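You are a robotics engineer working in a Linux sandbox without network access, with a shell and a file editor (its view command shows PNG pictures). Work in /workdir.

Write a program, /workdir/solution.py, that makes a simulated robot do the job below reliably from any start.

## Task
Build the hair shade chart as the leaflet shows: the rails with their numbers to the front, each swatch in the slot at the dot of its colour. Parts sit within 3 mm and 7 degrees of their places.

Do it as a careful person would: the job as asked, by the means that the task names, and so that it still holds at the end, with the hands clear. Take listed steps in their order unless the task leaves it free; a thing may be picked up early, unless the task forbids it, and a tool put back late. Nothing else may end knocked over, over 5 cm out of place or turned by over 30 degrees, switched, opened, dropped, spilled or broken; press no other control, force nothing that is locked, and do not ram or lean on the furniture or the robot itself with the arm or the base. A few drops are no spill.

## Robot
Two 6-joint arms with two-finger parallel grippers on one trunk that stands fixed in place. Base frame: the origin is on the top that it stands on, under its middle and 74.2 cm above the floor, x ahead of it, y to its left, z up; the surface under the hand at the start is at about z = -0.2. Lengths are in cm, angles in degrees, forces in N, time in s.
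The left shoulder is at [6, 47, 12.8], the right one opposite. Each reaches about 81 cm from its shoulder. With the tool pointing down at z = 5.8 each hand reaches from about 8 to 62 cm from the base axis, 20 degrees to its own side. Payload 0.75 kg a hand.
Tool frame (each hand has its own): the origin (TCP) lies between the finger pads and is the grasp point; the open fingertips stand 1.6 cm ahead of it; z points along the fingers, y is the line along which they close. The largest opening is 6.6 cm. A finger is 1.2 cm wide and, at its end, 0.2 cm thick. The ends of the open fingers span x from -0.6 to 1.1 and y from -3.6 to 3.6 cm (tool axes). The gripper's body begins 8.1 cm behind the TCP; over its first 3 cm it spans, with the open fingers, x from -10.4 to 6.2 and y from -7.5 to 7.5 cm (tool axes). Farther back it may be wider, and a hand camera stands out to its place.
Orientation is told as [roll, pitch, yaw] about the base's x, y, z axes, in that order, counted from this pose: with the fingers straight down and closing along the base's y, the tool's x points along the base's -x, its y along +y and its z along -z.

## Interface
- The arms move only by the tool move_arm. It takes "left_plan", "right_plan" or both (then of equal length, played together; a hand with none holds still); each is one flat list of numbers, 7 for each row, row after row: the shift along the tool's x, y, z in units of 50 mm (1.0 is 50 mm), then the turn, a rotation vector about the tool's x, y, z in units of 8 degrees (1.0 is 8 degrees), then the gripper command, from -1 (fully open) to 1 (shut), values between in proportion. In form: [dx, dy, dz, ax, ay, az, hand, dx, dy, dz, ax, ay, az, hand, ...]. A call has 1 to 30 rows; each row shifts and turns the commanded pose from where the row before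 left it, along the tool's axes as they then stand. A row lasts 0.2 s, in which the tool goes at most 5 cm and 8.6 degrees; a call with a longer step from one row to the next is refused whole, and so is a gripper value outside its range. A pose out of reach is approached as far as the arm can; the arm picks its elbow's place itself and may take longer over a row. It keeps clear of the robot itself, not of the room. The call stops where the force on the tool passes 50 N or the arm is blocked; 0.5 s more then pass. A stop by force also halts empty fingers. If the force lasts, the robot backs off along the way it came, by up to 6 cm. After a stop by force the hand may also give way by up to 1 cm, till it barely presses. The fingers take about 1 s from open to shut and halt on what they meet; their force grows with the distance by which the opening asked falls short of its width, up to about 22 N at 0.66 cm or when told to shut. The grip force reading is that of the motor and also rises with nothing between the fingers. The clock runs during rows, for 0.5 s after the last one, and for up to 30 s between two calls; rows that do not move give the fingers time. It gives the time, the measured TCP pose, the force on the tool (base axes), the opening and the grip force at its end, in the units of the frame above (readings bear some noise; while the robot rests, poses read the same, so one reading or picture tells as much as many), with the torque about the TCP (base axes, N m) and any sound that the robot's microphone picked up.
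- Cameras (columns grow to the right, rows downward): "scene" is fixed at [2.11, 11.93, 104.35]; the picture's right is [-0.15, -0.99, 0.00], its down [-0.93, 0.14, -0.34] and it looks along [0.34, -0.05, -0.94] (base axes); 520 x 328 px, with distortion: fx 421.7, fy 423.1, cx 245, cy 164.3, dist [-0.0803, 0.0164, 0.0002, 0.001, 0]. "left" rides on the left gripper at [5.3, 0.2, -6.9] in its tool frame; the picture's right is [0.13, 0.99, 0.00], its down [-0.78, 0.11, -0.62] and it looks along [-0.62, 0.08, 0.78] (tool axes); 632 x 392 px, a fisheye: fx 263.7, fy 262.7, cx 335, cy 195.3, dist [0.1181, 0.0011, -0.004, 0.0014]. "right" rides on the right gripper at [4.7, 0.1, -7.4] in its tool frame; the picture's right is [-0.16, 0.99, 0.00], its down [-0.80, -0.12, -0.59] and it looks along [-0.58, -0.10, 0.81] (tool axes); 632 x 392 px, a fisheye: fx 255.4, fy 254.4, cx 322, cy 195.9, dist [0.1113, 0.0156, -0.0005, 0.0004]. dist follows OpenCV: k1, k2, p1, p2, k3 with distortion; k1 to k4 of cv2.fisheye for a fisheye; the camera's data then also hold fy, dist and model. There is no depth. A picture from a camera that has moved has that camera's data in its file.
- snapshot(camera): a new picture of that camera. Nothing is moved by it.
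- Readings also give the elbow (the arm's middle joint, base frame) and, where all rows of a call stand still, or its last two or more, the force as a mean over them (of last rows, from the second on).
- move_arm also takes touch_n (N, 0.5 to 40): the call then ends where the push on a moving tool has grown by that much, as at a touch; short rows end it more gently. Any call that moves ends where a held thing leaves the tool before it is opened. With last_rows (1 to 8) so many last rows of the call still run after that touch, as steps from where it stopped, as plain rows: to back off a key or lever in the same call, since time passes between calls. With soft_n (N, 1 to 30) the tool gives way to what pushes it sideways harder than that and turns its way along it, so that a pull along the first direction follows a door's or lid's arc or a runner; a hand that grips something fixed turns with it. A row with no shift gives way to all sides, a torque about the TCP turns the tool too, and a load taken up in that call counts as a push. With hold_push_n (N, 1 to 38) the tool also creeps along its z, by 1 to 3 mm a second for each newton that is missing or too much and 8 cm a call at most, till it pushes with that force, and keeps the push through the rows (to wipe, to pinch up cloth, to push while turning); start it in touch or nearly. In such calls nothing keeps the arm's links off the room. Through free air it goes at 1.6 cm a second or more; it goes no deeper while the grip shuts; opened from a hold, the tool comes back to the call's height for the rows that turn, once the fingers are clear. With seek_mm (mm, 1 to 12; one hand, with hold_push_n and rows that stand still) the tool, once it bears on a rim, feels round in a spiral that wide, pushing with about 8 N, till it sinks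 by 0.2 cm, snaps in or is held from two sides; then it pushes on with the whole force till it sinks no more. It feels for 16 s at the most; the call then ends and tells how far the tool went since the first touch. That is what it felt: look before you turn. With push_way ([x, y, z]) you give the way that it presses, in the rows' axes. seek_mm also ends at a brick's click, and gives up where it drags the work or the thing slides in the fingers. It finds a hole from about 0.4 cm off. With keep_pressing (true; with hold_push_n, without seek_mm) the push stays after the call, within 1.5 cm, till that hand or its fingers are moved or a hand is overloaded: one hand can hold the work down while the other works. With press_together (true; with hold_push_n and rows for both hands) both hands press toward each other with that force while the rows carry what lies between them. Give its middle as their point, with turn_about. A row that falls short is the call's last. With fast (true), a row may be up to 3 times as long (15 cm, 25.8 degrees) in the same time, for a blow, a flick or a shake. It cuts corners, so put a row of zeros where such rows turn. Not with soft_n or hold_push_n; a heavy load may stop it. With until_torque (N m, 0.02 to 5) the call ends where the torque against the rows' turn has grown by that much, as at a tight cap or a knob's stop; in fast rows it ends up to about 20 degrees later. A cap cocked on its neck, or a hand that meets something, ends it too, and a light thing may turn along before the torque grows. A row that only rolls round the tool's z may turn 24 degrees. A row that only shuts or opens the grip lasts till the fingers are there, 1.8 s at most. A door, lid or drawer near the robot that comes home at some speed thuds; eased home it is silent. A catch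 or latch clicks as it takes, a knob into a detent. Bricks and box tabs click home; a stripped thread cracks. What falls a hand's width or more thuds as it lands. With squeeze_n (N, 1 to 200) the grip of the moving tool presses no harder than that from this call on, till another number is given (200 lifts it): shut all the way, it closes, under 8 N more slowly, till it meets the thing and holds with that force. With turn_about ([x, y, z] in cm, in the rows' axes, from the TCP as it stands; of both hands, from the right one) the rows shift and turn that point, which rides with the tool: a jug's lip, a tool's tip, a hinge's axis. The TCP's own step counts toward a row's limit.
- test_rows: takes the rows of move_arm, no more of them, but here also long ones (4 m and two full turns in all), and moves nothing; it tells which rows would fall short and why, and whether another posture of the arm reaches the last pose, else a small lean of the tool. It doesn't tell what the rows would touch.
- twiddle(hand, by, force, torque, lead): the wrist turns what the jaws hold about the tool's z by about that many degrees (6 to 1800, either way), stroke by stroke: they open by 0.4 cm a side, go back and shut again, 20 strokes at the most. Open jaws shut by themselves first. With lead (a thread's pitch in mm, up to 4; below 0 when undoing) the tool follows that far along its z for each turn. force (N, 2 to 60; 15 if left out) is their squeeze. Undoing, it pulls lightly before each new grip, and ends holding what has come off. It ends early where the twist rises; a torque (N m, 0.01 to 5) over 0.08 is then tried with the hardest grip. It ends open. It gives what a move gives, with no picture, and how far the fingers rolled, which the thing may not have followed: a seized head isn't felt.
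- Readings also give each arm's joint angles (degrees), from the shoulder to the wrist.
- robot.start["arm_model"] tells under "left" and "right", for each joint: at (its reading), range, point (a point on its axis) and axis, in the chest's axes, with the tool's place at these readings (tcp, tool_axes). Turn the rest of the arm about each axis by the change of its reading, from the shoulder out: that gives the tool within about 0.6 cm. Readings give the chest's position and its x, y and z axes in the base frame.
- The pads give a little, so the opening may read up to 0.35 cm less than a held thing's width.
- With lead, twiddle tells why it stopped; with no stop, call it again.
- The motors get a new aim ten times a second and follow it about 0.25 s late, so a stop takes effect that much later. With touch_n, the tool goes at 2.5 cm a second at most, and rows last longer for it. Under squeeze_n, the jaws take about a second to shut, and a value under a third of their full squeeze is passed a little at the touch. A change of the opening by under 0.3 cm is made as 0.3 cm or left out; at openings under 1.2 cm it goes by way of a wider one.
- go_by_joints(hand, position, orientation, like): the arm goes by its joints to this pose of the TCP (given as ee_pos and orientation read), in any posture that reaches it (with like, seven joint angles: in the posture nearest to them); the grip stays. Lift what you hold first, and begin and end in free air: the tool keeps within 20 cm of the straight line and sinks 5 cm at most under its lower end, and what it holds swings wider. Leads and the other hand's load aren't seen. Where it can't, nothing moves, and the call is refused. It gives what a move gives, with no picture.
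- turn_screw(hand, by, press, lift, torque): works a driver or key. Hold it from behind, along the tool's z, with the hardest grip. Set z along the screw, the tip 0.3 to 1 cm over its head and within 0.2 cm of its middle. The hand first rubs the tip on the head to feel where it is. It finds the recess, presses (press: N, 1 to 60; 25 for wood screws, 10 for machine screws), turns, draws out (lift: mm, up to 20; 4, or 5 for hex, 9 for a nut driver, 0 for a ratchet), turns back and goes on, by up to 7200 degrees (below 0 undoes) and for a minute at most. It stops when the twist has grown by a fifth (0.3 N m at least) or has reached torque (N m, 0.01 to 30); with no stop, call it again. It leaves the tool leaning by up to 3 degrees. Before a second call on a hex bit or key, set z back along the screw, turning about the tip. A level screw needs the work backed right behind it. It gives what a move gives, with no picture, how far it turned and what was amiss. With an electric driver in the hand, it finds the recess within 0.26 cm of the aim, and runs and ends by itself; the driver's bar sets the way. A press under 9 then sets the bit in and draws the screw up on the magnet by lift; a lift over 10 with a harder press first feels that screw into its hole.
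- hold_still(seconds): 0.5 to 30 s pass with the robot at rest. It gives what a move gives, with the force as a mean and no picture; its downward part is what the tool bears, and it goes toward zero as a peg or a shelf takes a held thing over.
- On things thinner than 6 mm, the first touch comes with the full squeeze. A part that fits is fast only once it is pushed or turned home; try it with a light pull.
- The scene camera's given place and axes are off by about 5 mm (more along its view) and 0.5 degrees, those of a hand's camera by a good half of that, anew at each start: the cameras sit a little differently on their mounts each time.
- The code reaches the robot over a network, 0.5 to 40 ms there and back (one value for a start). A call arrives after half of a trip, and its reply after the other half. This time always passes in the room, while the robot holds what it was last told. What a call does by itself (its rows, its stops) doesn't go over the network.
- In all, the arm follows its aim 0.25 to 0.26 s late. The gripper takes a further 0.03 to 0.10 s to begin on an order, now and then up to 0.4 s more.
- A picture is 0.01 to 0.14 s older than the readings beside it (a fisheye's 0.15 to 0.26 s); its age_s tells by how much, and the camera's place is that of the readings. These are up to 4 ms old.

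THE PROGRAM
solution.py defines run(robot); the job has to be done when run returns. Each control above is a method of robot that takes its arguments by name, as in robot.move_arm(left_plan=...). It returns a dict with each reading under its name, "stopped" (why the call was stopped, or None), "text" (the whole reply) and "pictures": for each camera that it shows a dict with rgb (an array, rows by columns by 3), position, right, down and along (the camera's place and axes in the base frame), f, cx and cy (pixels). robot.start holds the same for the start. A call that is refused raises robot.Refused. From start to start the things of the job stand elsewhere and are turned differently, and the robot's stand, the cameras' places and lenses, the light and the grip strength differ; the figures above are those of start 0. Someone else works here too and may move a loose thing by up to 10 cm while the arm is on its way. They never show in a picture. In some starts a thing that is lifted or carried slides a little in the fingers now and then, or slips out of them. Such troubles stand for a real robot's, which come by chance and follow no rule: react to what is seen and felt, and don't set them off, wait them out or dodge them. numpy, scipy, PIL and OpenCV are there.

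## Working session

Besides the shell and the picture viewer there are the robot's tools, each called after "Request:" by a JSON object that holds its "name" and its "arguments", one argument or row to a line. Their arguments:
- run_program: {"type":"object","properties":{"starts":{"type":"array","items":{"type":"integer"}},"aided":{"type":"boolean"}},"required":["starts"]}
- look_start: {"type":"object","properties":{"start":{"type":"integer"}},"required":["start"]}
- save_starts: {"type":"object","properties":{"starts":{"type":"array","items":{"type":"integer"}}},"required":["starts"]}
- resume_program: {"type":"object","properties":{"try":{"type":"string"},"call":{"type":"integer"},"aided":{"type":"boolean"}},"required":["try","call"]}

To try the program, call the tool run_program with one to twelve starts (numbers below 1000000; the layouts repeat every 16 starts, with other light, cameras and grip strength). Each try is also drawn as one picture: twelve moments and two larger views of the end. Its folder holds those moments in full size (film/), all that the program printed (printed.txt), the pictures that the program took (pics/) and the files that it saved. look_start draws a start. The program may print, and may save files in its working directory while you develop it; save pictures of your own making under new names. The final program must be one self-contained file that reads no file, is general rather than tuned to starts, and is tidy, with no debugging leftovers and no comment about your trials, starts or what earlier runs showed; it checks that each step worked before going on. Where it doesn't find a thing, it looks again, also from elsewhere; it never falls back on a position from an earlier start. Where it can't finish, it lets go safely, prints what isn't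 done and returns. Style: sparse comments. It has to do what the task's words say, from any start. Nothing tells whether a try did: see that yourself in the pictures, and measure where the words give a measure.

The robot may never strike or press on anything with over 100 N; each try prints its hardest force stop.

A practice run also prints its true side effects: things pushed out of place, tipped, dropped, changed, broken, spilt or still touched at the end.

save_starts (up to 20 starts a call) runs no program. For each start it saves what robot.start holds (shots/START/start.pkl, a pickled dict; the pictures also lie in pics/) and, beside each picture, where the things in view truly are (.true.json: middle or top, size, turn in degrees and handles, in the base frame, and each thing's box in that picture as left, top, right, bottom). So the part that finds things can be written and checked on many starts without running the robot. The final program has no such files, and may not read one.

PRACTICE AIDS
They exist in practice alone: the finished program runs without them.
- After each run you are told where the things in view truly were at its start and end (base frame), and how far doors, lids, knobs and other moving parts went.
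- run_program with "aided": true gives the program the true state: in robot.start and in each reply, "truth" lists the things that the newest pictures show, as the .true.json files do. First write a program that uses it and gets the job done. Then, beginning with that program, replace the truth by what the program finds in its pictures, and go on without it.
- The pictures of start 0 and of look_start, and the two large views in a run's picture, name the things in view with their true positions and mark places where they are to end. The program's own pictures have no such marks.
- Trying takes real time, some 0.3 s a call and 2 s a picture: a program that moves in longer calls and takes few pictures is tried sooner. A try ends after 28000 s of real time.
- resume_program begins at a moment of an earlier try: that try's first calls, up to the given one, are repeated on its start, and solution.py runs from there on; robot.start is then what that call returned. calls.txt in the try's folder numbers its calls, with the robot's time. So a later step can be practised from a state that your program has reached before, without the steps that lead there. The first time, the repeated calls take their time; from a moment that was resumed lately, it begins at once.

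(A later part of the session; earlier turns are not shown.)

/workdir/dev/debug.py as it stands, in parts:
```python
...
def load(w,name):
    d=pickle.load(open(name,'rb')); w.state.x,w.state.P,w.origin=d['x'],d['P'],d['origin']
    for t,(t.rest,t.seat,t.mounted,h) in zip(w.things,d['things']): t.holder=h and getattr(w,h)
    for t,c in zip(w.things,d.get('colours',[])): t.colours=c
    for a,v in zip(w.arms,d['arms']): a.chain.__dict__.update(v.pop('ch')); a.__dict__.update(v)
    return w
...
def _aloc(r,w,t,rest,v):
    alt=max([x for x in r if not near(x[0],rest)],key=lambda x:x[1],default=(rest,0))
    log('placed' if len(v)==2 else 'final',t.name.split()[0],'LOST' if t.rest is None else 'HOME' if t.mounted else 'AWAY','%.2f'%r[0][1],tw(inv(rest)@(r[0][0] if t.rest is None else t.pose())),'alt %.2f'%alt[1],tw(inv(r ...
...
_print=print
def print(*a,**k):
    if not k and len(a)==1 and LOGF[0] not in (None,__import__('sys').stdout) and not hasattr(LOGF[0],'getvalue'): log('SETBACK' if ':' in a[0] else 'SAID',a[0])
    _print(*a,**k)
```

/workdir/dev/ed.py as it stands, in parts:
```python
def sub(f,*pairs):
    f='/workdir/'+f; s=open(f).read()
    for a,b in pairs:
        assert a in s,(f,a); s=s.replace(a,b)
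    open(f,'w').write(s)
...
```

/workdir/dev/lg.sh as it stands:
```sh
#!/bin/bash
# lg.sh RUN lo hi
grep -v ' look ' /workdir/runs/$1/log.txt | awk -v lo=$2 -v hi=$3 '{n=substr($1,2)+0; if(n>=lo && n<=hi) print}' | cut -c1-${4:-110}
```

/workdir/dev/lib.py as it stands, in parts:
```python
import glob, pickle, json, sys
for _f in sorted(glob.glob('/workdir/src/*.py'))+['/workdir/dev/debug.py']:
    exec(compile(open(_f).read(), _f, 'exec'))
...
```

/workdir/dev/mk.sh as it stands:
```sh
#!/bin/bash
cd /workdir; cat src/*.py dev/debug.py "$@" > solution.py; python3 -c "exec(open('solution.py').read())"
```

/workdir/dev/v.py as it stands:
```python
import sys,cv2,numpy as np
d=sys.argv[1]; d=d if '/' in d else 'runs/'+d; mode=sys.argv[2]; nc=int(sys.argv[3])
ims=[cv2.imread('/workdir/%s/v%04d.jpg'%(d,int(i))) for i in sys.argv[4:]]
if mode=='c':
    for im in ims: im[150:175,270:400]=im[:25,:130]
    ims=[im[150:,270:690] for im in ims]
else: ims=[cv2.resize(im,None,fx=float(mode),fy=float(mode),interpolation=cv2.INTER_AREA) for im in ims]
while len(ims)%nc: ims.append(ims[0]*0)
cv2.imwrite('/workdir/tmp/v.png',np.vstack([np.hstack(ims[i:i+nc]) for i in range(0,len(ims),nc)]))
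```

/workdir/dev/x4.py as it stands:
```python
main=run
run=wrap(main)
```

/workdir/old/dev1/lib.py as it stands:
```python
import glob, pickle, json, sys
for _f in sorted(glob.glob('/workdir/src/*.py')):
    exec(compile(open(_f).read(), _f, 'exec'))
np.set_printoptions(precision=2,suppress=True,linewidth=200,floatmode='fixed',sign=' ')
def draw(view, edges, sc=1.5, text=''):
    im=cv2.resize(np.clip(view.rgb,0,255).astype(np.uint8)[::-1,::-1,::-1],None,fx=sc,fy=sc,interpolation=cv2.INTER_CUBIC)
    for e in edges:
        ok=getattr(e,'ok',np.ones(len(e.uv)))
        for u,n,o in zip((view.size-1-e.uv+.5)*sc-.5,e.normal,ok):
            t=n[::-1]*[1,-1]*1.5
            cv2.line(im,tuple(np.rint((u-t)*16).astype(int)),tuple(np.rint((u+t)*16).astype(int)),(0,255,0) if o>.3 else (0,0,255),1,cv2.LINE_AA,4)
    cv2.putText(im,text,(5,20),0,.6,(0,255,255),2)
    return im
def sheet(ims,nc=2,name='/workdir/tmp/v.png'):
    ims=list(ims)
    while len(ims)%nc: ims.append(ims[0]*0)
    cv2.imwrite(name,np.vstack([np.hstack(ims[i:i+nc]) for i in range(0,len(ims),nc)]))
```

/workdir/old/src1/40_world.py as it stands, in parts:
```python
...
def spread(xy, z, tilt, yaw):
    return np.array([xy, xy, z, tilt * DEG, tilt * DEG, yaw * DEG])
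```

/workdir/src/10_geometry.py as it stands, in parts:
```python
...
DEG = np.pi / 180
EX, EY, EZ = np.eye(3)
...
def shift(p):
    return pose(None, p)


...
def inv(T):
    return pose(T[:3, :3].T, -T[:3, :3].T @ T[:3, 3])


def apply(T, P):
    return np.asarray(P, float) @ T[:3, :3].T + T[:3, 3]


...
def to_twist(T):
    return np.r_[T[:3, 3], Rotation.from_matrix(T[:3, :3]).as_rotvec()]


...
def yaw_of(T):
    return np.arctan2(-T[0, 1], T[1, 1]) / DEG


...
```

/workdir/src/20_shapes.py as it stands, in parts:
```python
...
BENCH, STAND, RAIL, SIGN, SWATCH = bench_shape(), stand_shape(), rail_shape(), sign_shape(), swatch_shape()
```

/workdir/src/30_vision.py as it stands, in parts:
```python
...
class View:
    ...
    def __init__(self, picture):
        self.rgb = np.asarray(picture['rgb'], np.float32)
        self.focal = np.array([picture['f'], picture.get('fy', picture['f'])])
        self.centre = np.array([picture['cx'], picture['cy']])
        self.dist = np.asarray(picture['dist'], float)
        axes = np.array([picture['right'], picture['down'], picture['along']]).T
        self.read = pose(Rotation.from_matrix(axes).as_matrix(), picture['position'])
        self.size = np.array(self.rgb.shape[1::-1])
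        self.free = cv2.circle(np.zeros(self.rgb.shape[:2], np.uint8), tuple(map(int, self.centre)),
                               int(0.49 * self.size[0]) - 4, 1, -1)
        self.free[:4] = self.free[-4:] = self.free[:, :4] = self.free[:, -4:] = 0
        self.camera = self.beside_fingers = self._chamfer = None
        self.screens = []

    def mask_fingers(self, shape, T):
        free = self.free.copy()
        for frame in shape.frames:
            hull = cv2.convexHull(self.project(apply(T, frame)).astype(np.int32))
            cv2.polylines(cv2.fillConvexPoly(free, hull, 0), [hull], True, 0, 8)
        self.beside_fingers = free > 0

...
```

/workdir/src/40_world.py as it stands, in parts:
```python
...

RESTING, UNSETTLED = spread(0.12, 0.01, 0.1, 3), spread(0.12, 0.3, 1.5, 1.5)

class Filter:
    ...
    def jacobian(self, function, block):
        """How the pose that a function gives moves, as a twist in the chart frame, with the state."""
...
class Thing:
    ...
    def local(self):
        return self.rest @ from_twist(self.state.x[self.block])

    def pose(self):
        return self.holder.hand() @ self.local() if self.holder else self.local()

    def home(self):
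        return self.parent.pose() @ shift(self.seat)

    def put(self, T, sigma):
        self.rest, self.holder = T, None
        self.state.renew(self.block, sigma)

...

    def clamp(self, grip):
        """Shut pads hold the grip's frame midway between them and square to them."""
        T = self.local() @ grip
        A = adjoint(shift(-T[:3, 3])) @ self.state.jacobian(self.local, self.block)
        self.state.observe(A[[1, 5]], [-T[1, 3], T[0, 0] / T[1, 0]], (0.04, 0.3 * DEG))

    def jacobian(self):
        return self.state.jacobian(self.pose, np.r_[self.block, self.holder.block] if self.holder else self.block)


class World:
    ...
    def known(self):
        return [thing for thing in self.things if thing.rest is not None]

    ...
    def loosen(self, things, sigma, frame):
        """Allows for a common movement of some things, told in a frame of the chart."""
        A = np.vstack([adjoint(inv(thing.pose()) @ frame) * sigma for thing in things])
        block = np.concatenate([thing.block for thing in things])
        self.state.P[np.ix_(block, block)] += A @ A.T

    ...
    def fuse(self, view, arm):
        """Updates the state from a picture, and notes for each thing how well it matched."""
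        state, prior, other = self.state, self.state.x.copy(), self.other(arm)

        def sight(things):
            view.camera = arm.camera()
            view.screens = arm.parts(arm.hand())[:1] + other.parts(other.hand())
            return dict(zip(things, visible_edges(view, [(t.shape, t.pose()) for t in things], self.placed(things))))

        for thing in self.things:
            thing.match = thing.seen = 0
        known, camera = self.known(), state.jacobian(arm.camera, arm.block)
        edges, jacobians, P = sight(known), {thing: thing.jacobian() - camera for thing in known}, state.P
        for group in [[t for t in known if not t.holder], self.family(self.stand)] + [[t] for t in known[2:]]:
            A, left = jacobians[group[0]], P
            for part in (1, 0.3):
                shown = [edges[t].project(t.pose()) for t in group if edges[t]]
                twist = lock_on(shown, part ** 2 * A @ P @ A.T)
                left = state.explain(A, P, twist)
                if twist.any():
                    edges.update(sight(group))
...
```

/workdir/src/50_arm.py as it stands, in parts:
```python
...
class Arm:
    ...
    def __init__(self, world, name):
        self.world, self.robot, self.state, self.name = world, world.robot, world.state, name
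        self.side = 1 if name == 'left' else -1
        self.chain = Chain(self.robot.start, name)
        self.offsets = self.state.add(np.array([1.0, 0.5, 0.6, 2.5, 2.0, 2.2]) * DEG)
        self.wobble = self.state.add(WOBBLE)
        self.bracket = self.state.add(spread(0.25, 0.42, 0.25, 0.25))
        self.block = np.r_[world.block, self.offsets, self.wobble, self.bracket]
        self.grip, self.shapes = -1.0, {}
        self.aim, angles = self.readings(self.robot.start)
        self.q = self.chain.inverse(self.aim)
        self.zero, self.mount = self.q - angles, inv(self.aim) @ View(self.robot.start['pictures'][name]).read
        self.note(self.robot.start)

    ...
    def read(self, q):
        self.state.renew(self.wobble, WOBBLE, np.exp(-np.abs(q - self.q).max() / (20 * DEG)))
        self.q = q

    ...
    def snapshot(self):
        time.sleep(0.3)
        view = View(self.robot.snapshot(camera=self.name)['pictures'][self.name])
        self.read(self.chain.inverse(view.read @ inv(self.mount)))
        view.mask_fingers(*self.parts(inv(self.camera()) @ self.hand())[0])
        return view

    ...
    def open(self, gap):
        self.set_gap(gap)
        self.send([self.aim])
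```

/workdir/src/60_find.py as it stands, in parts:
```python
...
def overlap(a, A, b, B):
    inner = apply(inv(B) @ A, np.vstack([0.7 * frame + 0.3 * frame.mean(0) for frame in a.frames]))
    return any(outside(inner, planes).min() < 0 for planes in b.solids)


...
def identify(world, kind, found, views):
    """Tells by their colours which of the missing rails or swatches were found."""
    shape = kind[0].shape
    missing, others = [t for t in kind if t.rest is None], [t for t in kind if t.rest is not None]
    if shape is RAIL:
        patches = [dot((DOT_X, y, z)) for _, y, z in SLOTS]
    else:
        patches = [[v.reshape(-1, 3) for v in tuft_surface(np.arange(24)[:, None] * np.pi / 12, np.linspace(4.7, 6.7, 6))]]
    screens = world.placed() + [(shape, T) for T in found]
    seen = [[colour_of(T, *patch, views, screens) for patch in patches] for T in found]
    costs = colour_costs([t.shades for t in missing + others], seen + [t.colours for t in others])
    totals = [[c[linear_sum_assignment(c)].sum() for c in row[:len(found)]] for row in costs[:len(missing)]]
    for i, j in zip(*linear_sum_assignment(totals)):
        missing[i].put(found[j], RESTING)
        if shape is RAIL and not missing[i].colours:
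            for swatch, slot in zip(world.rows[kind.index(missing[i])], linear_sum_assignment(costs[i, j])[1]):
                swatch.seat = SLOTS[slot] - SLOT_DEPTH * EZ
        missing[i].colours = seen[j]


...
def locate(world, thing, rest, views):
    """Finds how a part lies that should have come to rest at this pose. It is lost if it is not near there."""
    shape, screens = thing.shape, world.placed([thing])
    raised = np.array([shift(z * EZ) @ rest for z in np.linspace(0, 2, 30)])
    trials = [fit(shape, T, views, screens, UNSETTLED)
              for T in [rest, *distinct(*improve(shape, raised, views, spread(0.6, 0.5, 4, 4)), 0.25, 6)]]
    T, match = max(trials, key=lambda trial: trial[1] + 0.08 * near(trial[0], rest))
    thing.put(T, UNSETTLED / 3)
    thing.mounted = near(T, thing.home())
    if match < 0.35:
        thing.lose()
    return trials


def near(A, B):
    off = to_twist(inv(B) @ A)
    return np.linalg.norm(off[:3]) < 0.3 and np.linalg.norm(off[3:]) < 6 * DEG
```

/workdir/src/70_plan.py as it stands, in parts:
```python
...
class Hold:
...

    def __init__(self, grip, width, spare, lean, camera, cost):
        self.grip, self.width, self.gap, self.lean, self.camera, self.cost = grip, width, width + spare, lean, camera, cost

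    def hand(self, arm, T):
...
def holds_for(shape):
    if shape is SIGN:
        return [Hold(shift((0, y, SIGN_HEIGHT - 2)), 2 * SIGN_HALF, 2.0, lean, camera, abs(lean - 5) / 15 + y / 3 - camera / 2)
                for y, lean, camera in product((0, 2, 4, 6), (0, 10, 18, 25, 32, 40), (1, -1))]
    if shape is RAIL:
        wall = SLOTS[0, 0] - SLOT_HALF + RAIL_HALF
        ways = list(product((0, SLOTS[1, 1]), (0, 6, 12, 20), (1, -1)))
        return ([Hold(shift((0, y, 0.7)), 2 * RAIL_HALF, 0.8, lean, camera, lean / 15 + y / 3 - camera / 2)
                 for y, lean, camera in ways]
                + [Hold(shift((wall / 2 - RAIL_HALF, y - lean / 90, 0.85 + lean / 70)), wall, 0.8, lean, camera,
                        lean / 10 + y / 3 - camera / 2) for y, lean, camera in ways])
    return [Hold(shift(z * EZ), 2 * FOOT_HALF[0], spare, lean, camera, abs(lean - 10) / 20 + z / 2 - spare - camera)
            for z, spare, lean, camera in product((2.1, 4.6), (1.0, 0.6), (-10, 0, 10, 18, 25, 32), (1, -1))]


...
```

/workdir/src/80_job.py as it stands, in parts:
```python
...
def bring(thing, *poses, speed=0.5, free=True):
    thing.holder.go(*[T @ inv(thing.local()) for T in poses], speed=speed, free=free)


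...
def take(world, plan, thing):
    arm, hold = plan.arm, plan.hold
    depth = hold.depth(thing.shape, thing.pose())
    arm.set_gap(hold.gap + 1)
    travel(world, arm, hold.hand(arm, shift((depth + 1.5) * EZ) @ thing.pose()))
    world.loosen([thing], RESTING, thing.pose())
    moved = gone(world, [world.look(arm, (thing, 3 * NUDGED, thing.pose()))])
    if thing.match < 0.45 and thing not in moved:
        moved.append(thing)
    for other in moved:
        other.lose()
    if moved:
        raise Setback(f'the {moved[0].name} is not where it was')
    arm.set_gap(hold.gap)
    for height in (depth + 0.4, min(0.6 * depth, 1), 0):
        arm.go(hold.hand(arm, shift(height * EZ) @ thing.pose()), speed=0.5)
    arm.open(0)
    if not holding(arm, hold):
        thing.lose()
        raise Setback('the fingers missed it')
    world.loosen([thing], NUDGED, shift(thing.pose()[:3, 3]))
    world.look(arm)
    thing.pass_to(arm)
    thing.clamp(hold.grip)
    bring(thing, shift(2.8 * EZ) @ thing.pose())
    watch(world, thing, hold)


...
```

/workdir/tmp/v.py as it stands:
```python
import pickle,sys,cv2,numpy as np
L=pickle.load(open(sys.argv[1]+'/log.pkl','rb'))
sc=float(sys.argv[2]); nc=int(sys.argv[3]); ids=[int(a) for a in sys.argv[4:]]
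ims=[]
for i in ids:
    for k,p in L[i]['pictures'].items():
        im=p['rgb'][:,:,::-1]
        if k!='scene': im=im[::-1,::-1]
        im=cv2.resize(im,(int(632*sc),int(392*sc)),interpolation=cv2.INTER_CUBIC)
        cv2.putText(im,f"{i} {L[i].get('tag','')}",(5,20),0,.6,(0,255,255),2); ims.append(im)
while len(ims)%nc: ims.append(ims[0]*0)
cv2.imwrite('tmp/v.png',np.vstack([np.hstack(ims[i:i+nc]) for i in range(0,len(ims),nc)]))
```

View /workdir/tmp/v.png

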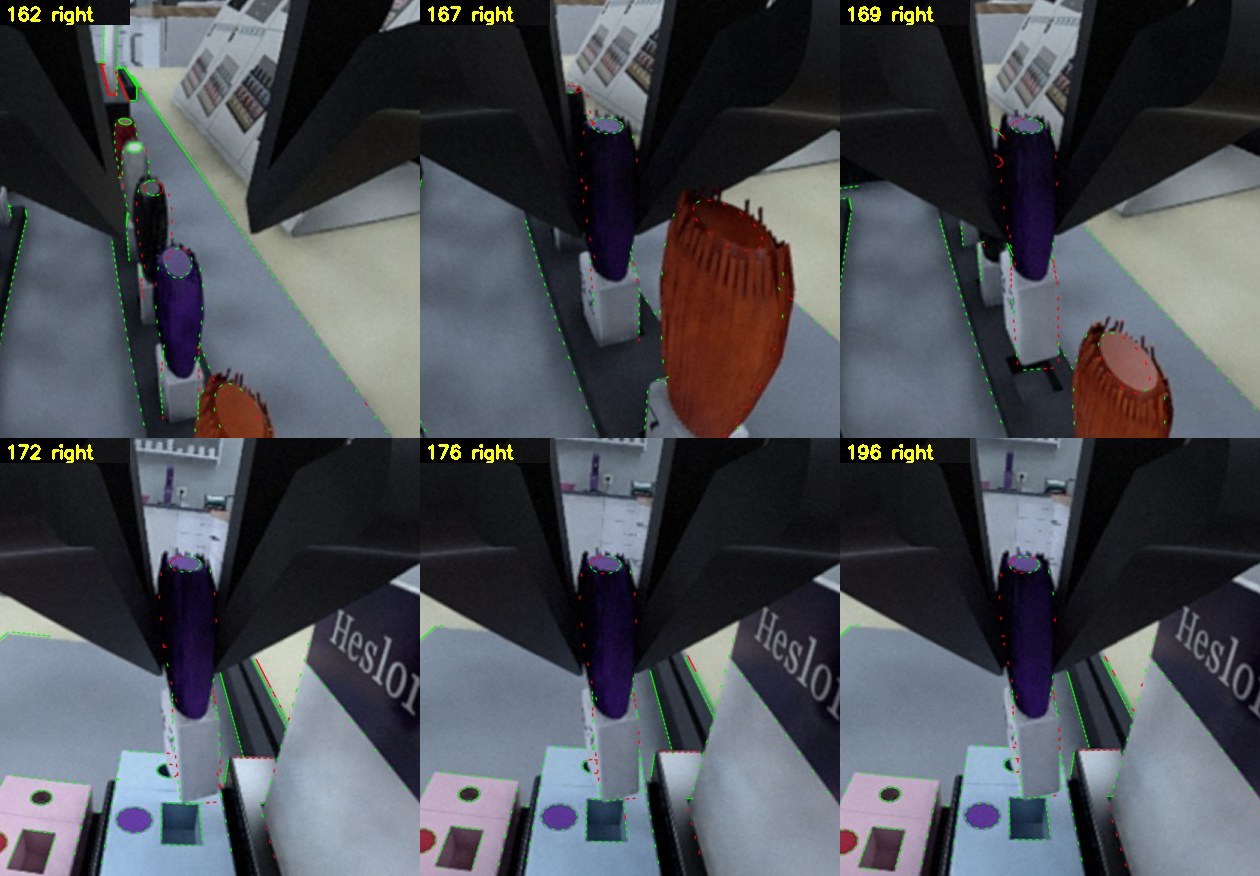

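```bash
cd /workdir && export OMP_NUM_THREADS=1 && cat > dev/t18.py <<'E'
# yaw/position drift of resting swatches from the survey to the take
exec(open('/workdir/dev/lib.py').read())
for d in sorted(glob.glob('/workdir/runs/%s*'%sys.argv[1])):
    L=pickle.load(open(d+'/looks.pkl','rb')); H={}
    for n,l in L.items():
        for name,(T,h,m,s) in l['things'].items():
            if 'swatch' in name: H.setdefault(name,[]).append((n,T,h))
    out=[]
    for name,hs in H.items():
        k=[i for i,x in enumerate(hs) if x[2]]
        if not k: continue
        a,b,c=hs[0][1],hs[k[0]-3][1],hs[k[0]-2][1]
        out.append('%d>%d>%d'%(yaw_of(a),yaw_of(b),yaw_of(c))+('(%.1f)'%np.linalg.norm((a-b)[:2,3]) if np.linalg.norm((a-b)[:2,3])>.2 else ''))
    _print(d.split('/')[-1],*out)
E
python3 dev/t18.py 016; python3 dev/t18.py 017; bash dev/lg.sh 017_start11 264 300 150
```

```text
016_start0 -2>-1>-1 -2>-2>-1 -4>-3>-3 0>0>0 0>2>2 0>0>0 1>1>1 0>0>0 1>-1>0 0>-3>-3 1>-1>-1 1>0>0 2>5>5 0>0>1 3>4>5
016_start1 -1>0>0 1>0>1 -22>-26>-26 1>0>1 3>2>2 -9>-6>-6 0>-3>-1 2>1>1 -2>0>0 2>0>0 0>0>0 1>2>2 -4>0>0 1>2>2 3>3>3
016_start10
016_start11
016_start2
016_start3
016_start4 5>5>5 -1>0>0 2>3>3 0>0>0
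016_start5 0>-2>-1 -1>1>1 2>3>3 -1>1>1 1>0>0 0>0>0 -6>-5>-5 -1>1>1 2>-1>0 -4>-5>-5 0>3>3 0>0>0 -2>0>0(0.3) 3>3>3 1>0>0
016_start6 -22>-23>-23 0>1>1 22>18>18 0>-1>-1 -10>-14>-14 23>22>22 0>-1>-1 0>0>0 -2>-2>-1 1>-3>-3 -5>-3>-2 0>1>1 -3>-3>-3 0>-1>-1 -6>-6>-6
016_start7 1>0>0 0>0>1 0>0>0 -1>0>0 -18>-14>-14 -3>-1>-1 0>-3>0 0>-1>0 1>1>1 -5>-7>-7 0>0>0 1>0>0 -5>-4>-4 -2>2>1(0.3) 2>3>4
016_start8 -10>-11>-11 0>1>1 5>4>4 -1>2>2 12>10>10 0>0>0 1>-9>-7 0>6>4 1>0>0 -8>-8>-8 3>0>2 0>0>0 -2>-4>-4 2>0>0 0>1>1
016_start9
017_start10 -6>-5>-3 -3>0>1 5>5>6 -1>0>1 -4>-6>-6 1>1>-2 1>-3>0 0>0>1 -2>-1>0 0>0>2 0>-11>-16 14>0>-1 -4>-6>-5 0>-1>0 -2>0>1
017_start11 0>4>0 0>2>1 2>0>1 0>-1>0 1>-4>-4 -10>-7>-7 3>7>7 1>0>1 0>1>2 7>5>6 0>-2>-3 1>0>1 5>5>5 6>6>7 1>0>-1
017_start2 0>0>0 1>0>0 -1>-2>0 -3>-2>0 0>0>0 0>0>-2 -8>-5>-8 0>1>0 0>-1>0 0>1>-1 -12>-7>-9 0>0>0 2>3>2 8>9>10 2>8>8
017_start3 0>0>1 0>1>1 -2>0>1 -1>1>0 0>0>0 6>7>5 0>0>-1 -1>0>1 -2>0>1 0>0>0 0>0>1 2>0>0 2>1>7 -5>-8>-6 -3>-4>-3
017_start4 5>0>1 -1>1>2 0>0>1 -3>-1>1 5>1>3 11>12>12 0>0>2 -1>0>1 -2>0>2 3>1>4 5>8>5 0>0>2 1>3>2 1>-1>1 -2>1>2
017_start9 -1>0>0 2>0>0 -2>0>1 0>0>2 2>0>0(0.3) -6>-1>0 0>0>-2 -1>0>0 -3>1>-1 1>0>0(0.3) 2>4>1 0>0>1 6>1>6 6>7>6 7>5>8
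[265] placed teal HOME 0.71 [-0.02 -0.00  0.05  0.24  0.58 -0.68] alt 0.59 [ 0.00  0.03  0.42] st [ 0.07  0.07 -0.06]
[265] ===== green swatch right c0.6 [0.0, 0.0, 2.1] w1.2 sp0.6 lean 10 cam 1 roll 5 
[268]   go [ 0.01  0.00  0.10] [-0.1, -0.4, 1.5]
[269]   go [ 0.21 -0.06  0.07] [0.2, 0.9, 1.9]
[270]   go [-0.16 -0.09 -0.17] [-0.5, 0.0, 0.4]
[273] REPLY move_arm stopped in row 5 (right hand): the force on the tool changed by as much as was asked; the commanded pose now lies on the row's li
[274]   go [-0.10 -0.14 -0.40] [-0.1, -0.2, -0.6]
[276] watch 1.11 0.46 [-0.01  0.06  0.11 -1.61  0.47 -0.12]
[277]   go [ 0.28 -0.05 -0.12] [-0.4, -0.1, 1.1]
[278]   go [-0.07  0.01  0.02] [-0.4, -0.2, 2.9]
[280]   go [-0.16 -0.04 -0.03] [0.3, 0.4, -1.9]
[282] placed green AWAY 0.79 [-0.03  0.07  0.26  0.80  0.13 -0.47] alt 0.75 [-0.06  0.03  0.40] st [ 0.06  0.05 -0.07]
[282] SETBACK green swatch: stopped in row 5 (right hand): the force on the tool changed by as much as was asked; the commanded pose now lies on the r
[282] ===== green swatch right c0.6 [0.0, 0.0, 2.1] w1.2 sp0.6 lean 10 cam 1 roll 5 
[285]   go [-0.10 -0.06 -0.05] [0.2, 0.7, 1.6]
[286]   go [ 0.07 -0.16 -0.10] [-0.1, 0.4, 0.9]
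[287]   go [-0.18  0.08  0.08] [0.2, 0.3, 0.8]
[290]   go [-0.11 -0.06 -0.14] [0.3, -0.5, -2.2]
[291] watch 1.11 0.35 [ 0.04 -0.07 -0.25 -0.41 -3.42 -0.51]
[292]   air  [ 0.59  0.30  1.40] [-0.9, 0.8, 1.2]
[293] watch 1.11 0.65 [ 0.05 -0.05 -0.30 -0.96 -3.43 -0.45]
[294]   air  [ 0.24  0.33  0.45] [2.4, 4.2, 0.4]
[295]   push [-0.01  0.09 -0.05] [-2.9, -2.7, 4.6] [-0.03, 0.05, -0.04]
[295] OUT
[296]   air  [ 0.29  0.33  1.30] [-2.9, -2.5, -0.3]
[297] watch 1.11 0.57 [ 0.05 -0.01 -0.35 -1.34 -2.86 -0.39]
[298]   air  [ 0.22  0.28  0.60] [2.8, 3.5, 0.1]
[299]   push [ 0.00  0.15 -0.13] [-4.2, -4.6, 5.2] [-0.06, 0.04, -0.03]
[300]   push [ 0.01 -0.09 -0.67] [-2.7, -3.0, -0.1] [0.0, 0.0, -0.05]
```

```bash
cd /workdir && export OMP_NUM_THREADS=1 && python3 - <<'E'
import pickle,numpy as np
t=pickle.load(open('runs/017_start11/tape.pkl','rb'))
for i in range(270,275):
    n,k,r=t[i]
    if n=='move_arm': print(i,r['right_ee_pos'],r['right_orientation'],r['right_wrist_force'],r['right_ft_torque'],r['right_finger_gap'],r['stopped'])
print(np.array(t[273][1]['right_plan']).reshape(-1,7).round(3)); print(t[273][2]['text'][:900])
E
python3 dev/v.py 017_start11 c 3 267 272 276
```

```text
270 [30.87, -18.51, 4.37] [-1.1, -9.6, 87.8] [-0.5, 0.0, 0.4] [-0.03, 0.02, -0.02] 1.78 None
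271 [31.02, -18.53, 4.43] [-1.3, -9.8, 88.0] [2.5, -0.3, 0.7] [-0.07, -0.09, -0.04] 1.08 None
273 [30.97, -18.55, 4.76] [-0.6, -9.3, 87.7] [-0.6, -0.6, 0.8] [-0.11, 0.1, -0.06] 1.08 stopped in row 5 (right hand): the force on the tool changed by as much as was asked; the commanded pose now lies on the row's line, as far along as the tool got
274 [30.87, -18.66, 6.32] [-0.5, -9.0, 87.5] [-0.1, -0.2, -0.6] [0.03, -0.05, 0.01] 1.08 None
[[-0.13  -0.128 -0.235  0.165 -0.178 -0.002  1.   ]
 [-0.002 -0.012 -0.059  0.002  0.001  0.012  1.   ]
 [-0.005 -0.016 -0.089  0.003  0.002  0.015  1.   ]
 [-0.009 -0.015 -0.104  0.003  0.003  0.014  1.   ]
 [-0.012 -0.011 -0.104  0.003  0.003  0.01   1.   ]
 [-0.012 -0.006 -0.088  0.002  0.002  0.005  1.   ]
 [-0.01  -0.003 -0.058  0.001  0.002  0.001  1.   ]
 [-0.004 -0.001 -0.02   0.     0.001  0.     1.   ]
 [ 0.    -0.    -0.    -0.     0.    -0.     1.   ]]
time_s: 598.2
left_ee_pos: [25.11, 23.05, 14.65]
left_orientation: [2.9, -23.8, -63.5]
left_wrist_force: [0.2, -1.0, -1.1]
left_ft_torque: [-0.01, -0.02, 0.01]
left_finger_gap: 6.58
left_grasp_force: 0.0
left_joint angles: [49.7, -22.0, 0.0, 131.3, 3.7, 47.0, -15.2]
left_elbow: [2.33, 51.4, 42.9]
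right_ee_pos: [30.97, -18.55, 4.76]
right_orientation: [-0.6, -9.3, 87.7]
right_wrist_force: [-0.6, -0.6, 0.8]
right_ft_torque: [-0.11, 0.1, -0.06]
right_finger_gap: 1.08
right_grasp_force: 27.2
right_joint angles: [45.7, 9.0, 0.0, 115.6, 7.7, 48.4, -46.8]
right_elbow: [13.41, -39.4, 41.5]
right joints allow a turn about the tool's z of: [220.0, -120.0]
chest position: [0.01, -0.02, 12.81]
chest axes: [[1.0, 0.0, 0.0], [0.0, 1.0, 0.0], [0.0, 0.0, 1.0]]
stopped in row 5 (right hand): the force on the tool changed by as much as was asked; the commanded pose now lies on the row's line, as far along
```

View /workdir/tmp/v.png

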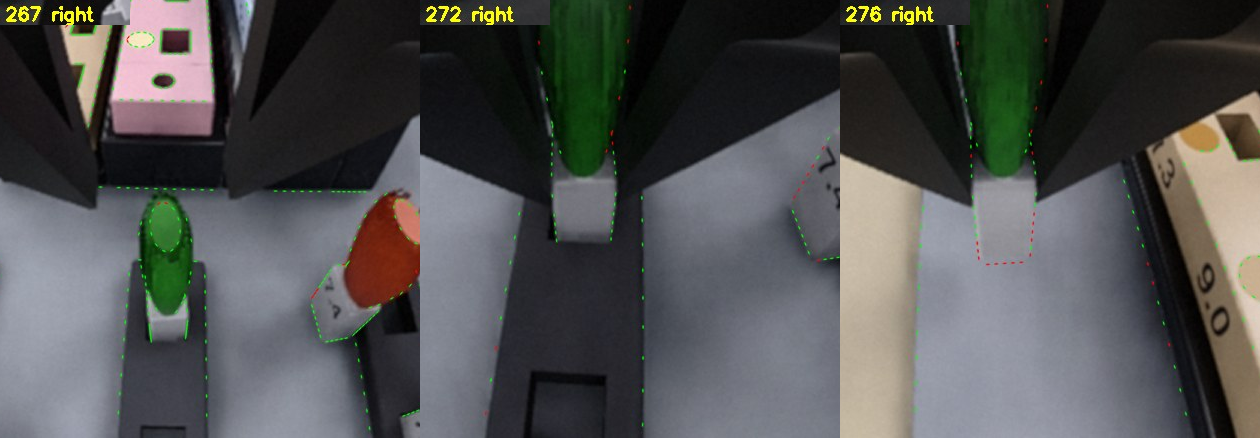

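```bash
cd /workdir && export OMP_NUM_THREADS=1 && cat > dev/t19.py <<'E'
import pickle,glob,sys,numpy as np
for d in sorted(glob.glob('/workdir/runs/%s*'%sys.argv[1])):
    try: t=pickle.load(open(d+'/tape.pkl','rb'))
    except Exception: continue
    last={}; out=[]
    for i,(n,k,r) in enumerate(t):
        for x in r.get('truth') or []:
            if 'swatch' in x['name']: continue
            c=np.array(x['centre']); p=last.get(x['name']); last[x['name']]=c
            if p is not None and np.linalg.norm(c-p)>1 and abs(c[2]-p[2])<.15 and min(np.linalg.norm(np.array(r.get(a+'_ee_pos',[99]*3))-c) for a in('left','right'))>2.8 and c[2]<7 and p[1]>15 and c[1]>15:
                out.append((i,x['name'],(c-p).round(1).tolist()))
    if last: print(d.split('/')[-1],len(t),out)
E
python3 dev/t19.py 0 | awk '{printf "%s; ", $0}'
```

```text
008_start0 32 []; 008_start1 32 []; 008_start2 32 []; 008_start3 32 []; 008_start8 32 []; 009_start12 32 []; 009_start15 32 []; 009_start5 32 []; 009_start7 32 []; 010_start1 205 []; 010_start3 179 []; 010_start5 201 []; 011_start3 89 []; 012_start3 64 []; 013_start1 33 []; 013_start3 33 []; 013_start5 33 []; 014_start1 560 []; 014_start3 577 []; 014_start5 427 []; 015_start12 176 []; 015_start2 119 []; 015_start3 175 []; 015_start5 173 []; 015_start7 207 []; 016_start0 547 []; 016_start1 508 []; 016_start10 36 []; 016_start11 61 [(59, 'natural shade rail', [-1.1, 2.8, 0.0])]; 016_start2 85 [(82, 'warm shade rail', [-8.2, 1.2, 0.0])]; 016_start3 81 [(78, 'warm shade rail', [6.1, -0.6, 0.0])]; 016_start4 251 []; 016_start5 448 []; 016_start6 430 []; 016_start7 480 []; 016_start8 442 []; 016_start9 191 []; 017_start10 535 []; 017_start11 552 []; 017_start2 550 []; 017_start3 462 []; 017_start4 509 []; 017_start9 472 []; 
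```

```bash
cd /workdir && export OMP_NUM_THREADS=1 && cat > tmp/e.py <<'E'
exec(open('/workdir/dev/ed.py').read())
sub('src/30_vision.py',
("""        self.screens = []
""","""        self.screens, self.fresh = [], True
"""))
sub('src/40_world.py',
('''        """Updates the state from a picture, and notes for each thing how well it matched."""
''','''        """Updates the state from a picture, and notes for each thing how well it matched.

        A second picture from the same place tells nothing new about the parts that lie about.
        """
'''),
("""        known, camera = self.known(), state.jacobian(arm.camera, arm.block)
""","""        known = self.things[:2] + [t for t in self.known()[2:] if view.fresh or t.holder or t.mounted]
        camera = state.jacobian(arm.camera, arm.block)
"""),
('''    def clamp(self, grip):
        """Shut pads hold the grip's frame midway between them and square to them."""
        T = self.local() @ grip
''','''    def clamp(self, hold):
        """Shut pads hold the grip's frame midway between them and about square to them."""
        T = self.local() @ hold.grip
'''),
("(0.04, 0.3 * DEG))","(0.04, hold.askew * DEG))"))
sub('src/50_arm.py',
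("self.grip, self.shapes = -1.0, {}","self.grip, self.shapes, self.looked_from = -1.0, {}, 0"),
("""        view.mask_fingers(""","""        view.fresh, self.looked_from = np.abs(self.q - self.looked_from).max() > 2 * DEG, self.q
        view.mask_fingers("""))
sub('src/60_find.py',
("""        missing[i].put(found[j], RESTING)
""","""        if shape is SWATCH and overlap(shape, found[j], BENCH, np.eye(4)):
            missing[i].put(shift(found[j][:3, 3]), RACKED)
        else:
            missing[i].put(found[j], RESTING)
"""),
("0.08 * near(trial[0], rest))","0.08 * near(shape, trial[0], rest))"),
("near(T, thing.home())","near(shape, T, thing.home())"),
('''def near(A, B):
    off = to_twist(inv(B) @ A)
    return np.linalg.norm(off[:3]) < 0.3 and np.linalg.norm(off[3:]) < 6 * DEG
''','''def near(shape, T, seat):
    """Whether a part is down in its seat, where it may lean a little."""
    off = apply(inv(seat) @ T, shape.frames[0]) - shape.frames[0]
    return abs(off[:, 2].mean()) < 0.32 and (np.abs(off) < (0.9, 0.7, 0.5)).all()
'''))
sub('src/40_world.py',
("RESTING, UNSETTLED = spread(0.12, 0.01, 0.1, 3), spread(0.12, 0.3, 1.5, 1.5)","RESTING, RACKED, UNSETTLED = spread(0.12, 0.01, 0.1, 3), spread(0.12, 0.01, 0.1, 0.4), spread(0.12, 0.3, 1.5, 1.5)"))
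sub('src/70_plan.py',
("""lean, camera, cost):
        self.grip, self.width, self.gap, self.lean, self.camera, self.cost = grip, width, width + spare, lean, camera, cost
""","""lean, camera, cost, askew=0.3):
        self.grip, self.width, self.gap, self.askew = grip, width, width + spare, askew
        self.lean, self.camera, self.cost = lean, camera, cost
"""),
("""z / 2 - spare - camera)
            for z, spare, lean, camera in product((2.1, 4.6), (1.0, 0.6), (-10, 0, 10, 18, 25, 32), (1, -1))]""",
"""z / 2 - spare - camera, askew)
            for (z, askew), spare, lean, camera in
            product(((2.1, 0.3), (4.6, 5)), (1.0, 0.6), (-10, 0, 10, 18, 25, 32), (1, -1))]"""))
sub('src/80_job.py',
("thing.clamp(hold.grip)","thing.clamp(hold)"),
("""    world.loosen([thing], RESTING, thing.pose())
""","""    world.loosen([thing], spread(0.12, 0.01, 0.1, 1.2), thing.pose())
"""),
("""    bring(thing, shift(2.8 * EZ) @ thing.pose())
    watch""","""    lifted = shift(2.8 * EZ) @ thing.pose()
    try:
        bring(thing, lifted)
    except Setback:
        bring(thing, lifted, speed=0.25)
    watch"""))
sub('dev/debug.py',("not near(x[0],rest)","not near(t.shape,x[0],rest)"))
E
python3 tmp/e.py; cat dev/t13.py; python3 dev/t13.py 017
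```

```text
# slides in the fingers without a push
import sys,glob,re,numpy as np
np.set_printoptions(precision=2,suppress=True,linewidth=200)
for d in sorted(glob.glob('/workdir/runs/%s*'%sys.argv[1])):
    last=None
    for l in open(d+'/log.txt'):
        w=l.split()
        if len(w)<2: continue
        if w[1]=='=====': last=np.zeros(6); name=w[2]; first=True
        elif w[1]=='push': last=None
        elif w[1]=='watch':
            v=np.array(re.findall(r'-?\d+\.\d+',l[l.index('[',2):])[:6],float)
            if last is not None and ((np.abs(v-last)>([.1,.5,.5,2.5,2.5,2] if first else [.1,.2,.2,1.5,1.5,1])).any() or float(w[3])<.6): print(d[-7:],name,first,w[0],w[3],v-last)
            last=v; first=False
start10 header False [62] 0.78 [ 0.    0.24  0.06  0.2   0.85 -0.19]
start10 purple True [169] 0.37 [ 0.1  -0.1   0.06 -1.36 -2.05 -0.65]
start10 purple False [172] 0.48 [ 0.    0.    0.04  1.41 -1.19 -0.41]
start10 purple True [221] 0.56 [ 0.02 -0.02 -0.07  0.94 -2.2   0.04]
start10 pink True [391] 0.73 [ 0.04 -0.18  0.06  0.21 -2.75 -0.64]
start10 brown False [454] 0.59 [ 0.   -0.01  0.02  0.33 -0.32  0.03]
start10 gold False [475] 0.55 [ 0.01 -0.01  0.01  0.21  0.1   0.08]
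start11 header True [44] 0.87 [-0.02  0.59 -0.11 -0.81 -0.26 -0.09]
start11 header False [47] 0.84 [ 0.01 -0.49 -0.06  0.52  0.21 -0.11]
start11 blue True [216] 0.69 [-0.05 -0.06 -0.01  0.14  2.85  0.97]
start11 green True [276] 0.46 [-0.01  0.06  0.11 -1.61  0.47 -0.12]
start11 green True [291] 0.35 [ 0.04 -0.07 -0.25 -0.41 -3.42 -0.51]
start11 orange False [363] 0.57 [ 0.   -0.01  0.01  0.02  0.04  0.04]
start11 black True [440] 0.54 [ 0.02 -0.15  0.04 -0.35 -0.88 -0.33]
start11 black False [443] 0.55 [ 0.    0.02 -0.01 -0.38  0.4   0.08]
start11 brown False [471] 0.56 [ 0.   -0.01  0.01  0.17 -0.15  0.03]
start11 beige True [508] 0.73 [-0.03  0.    0.16  0.13  3.02  0.37]
start11 white False [531] 0.57 [-0.01 -0.01 -0.01  0.39  0.06  0.11]
_start2 header True [44] 0.86 [ 0.01  0.59 -0.12 -1.01  0.52 -0.47]
_start2 header False [68] 0.75 [-0.02  0.06  0.44  2.83 -0.46  0.29]
_start2 purple False [254] 0.51 [ 0.   -0.01 -0.01 -0.22  0.06 -0.16]
_start2 yellow False [375] 0.47 [ 0.02  0.03 -0.03 -0.15 -0.55  0.1 ]
_start4 header True [43] 0.83 [ 0.01 -0.59 -0.09 -0.08  0.18 -0.36]
_start4 header False [48] 0.94 [-0.02  0.47  0.1  -0.33  0.03  0.16]
_start4 black False [407] 0.57 [ 0.    0.   -0.01  0.17 -0.4  -0.1 ]
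_start9 header False [47] 0.88 [ 0.01 -0.12 -0.3  -1.64  0.05  0.15]
_start9 orange False [288] 0.58 [ 0.01  0.02 -0.02 -0.17  0.33  0.13]
_start9 yellow False [309] 0.58 [ 0.    0.01 -0.09 -1.63 -0.39 -0.03]
```

```bash
cd /workdir && export OMP_NUM_THREADS=1 && bash dev/mk.sh dev/x4.py && timeout 500 python3 dev/smoke.py dev/x4.py 008_start1 | tail -2; cp -r src old/src_018; df -h . | tail -1; du -sh runs
```

```text
[25] IN
[27]   go [ 0.00  0.00  0.01] [0.9, -0.8, 0.6]
/dev/vda        252G  4.9G   77G   6% /
3.3G	runsTraceback (most recent call last):
  File "/workdir/dev/smoke.py", line 33, in <module>
    F=Fake(); os.chdir('/workdir/tmp/out'); main(Rec(F))
                                            ~~~~^^^^^^^^
  File "/workdir/src/80_job.py", line 238, in run
    build(world)
    ~~~~~^^^^^^^
  File "/workdir/src/80_job.py", line 226, in build
    install(world, thing)
    ~~~~~~~^^^^^^^^^^^^^^
  File "/workdir/src/80_job.py", line 194, in install
    carry(world, plan, thing)
    ~~~~~^^^^^^^^^^^^^^^^^^^^
  File "/workdir/dev/debug.py", line 64, in g
    r=f(*a,**k)
  File "/workdir/src/80_job.py", line 174, in carry
    (insert if plan.spot is None else set_down)(world, plan, thing)
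    ~~~~~~~~~~~~~~~~~~~~~~~~~~~~~~~~~~~~~~~~~~~^^^^^^^^^^^^^^^^^^^^
  File "/workdir/src/80_job.py", line 148, in insert
    release(world, plan, thing, thing.home())
    ~~~~~~~^^^^^^^^^^^^^^^^^^^^^^^^^^^^^^^^^^
  File "/workdir/src/80_job.py", line 67, in release
    locate(world, thing, rest, [world.look(arm), world.look(world.other(arm))])
    ~~~~~~^^^^^^^^^^^^^^^^^^^^^^^^^^^^^^^^^^^^^^^^^^^^^^^^^^^^^^^^^^^^^^^^^^^^^
  File "/workdir/dev/smoke.py", line 31, in locate
    def locate(w,t,rest,v): t.mounted=near(rest,t.home())
                                      ~~~~^^^^^^^^^^^^^^^
TypeError: near() missing 1 required positional argument: 'seat'
```

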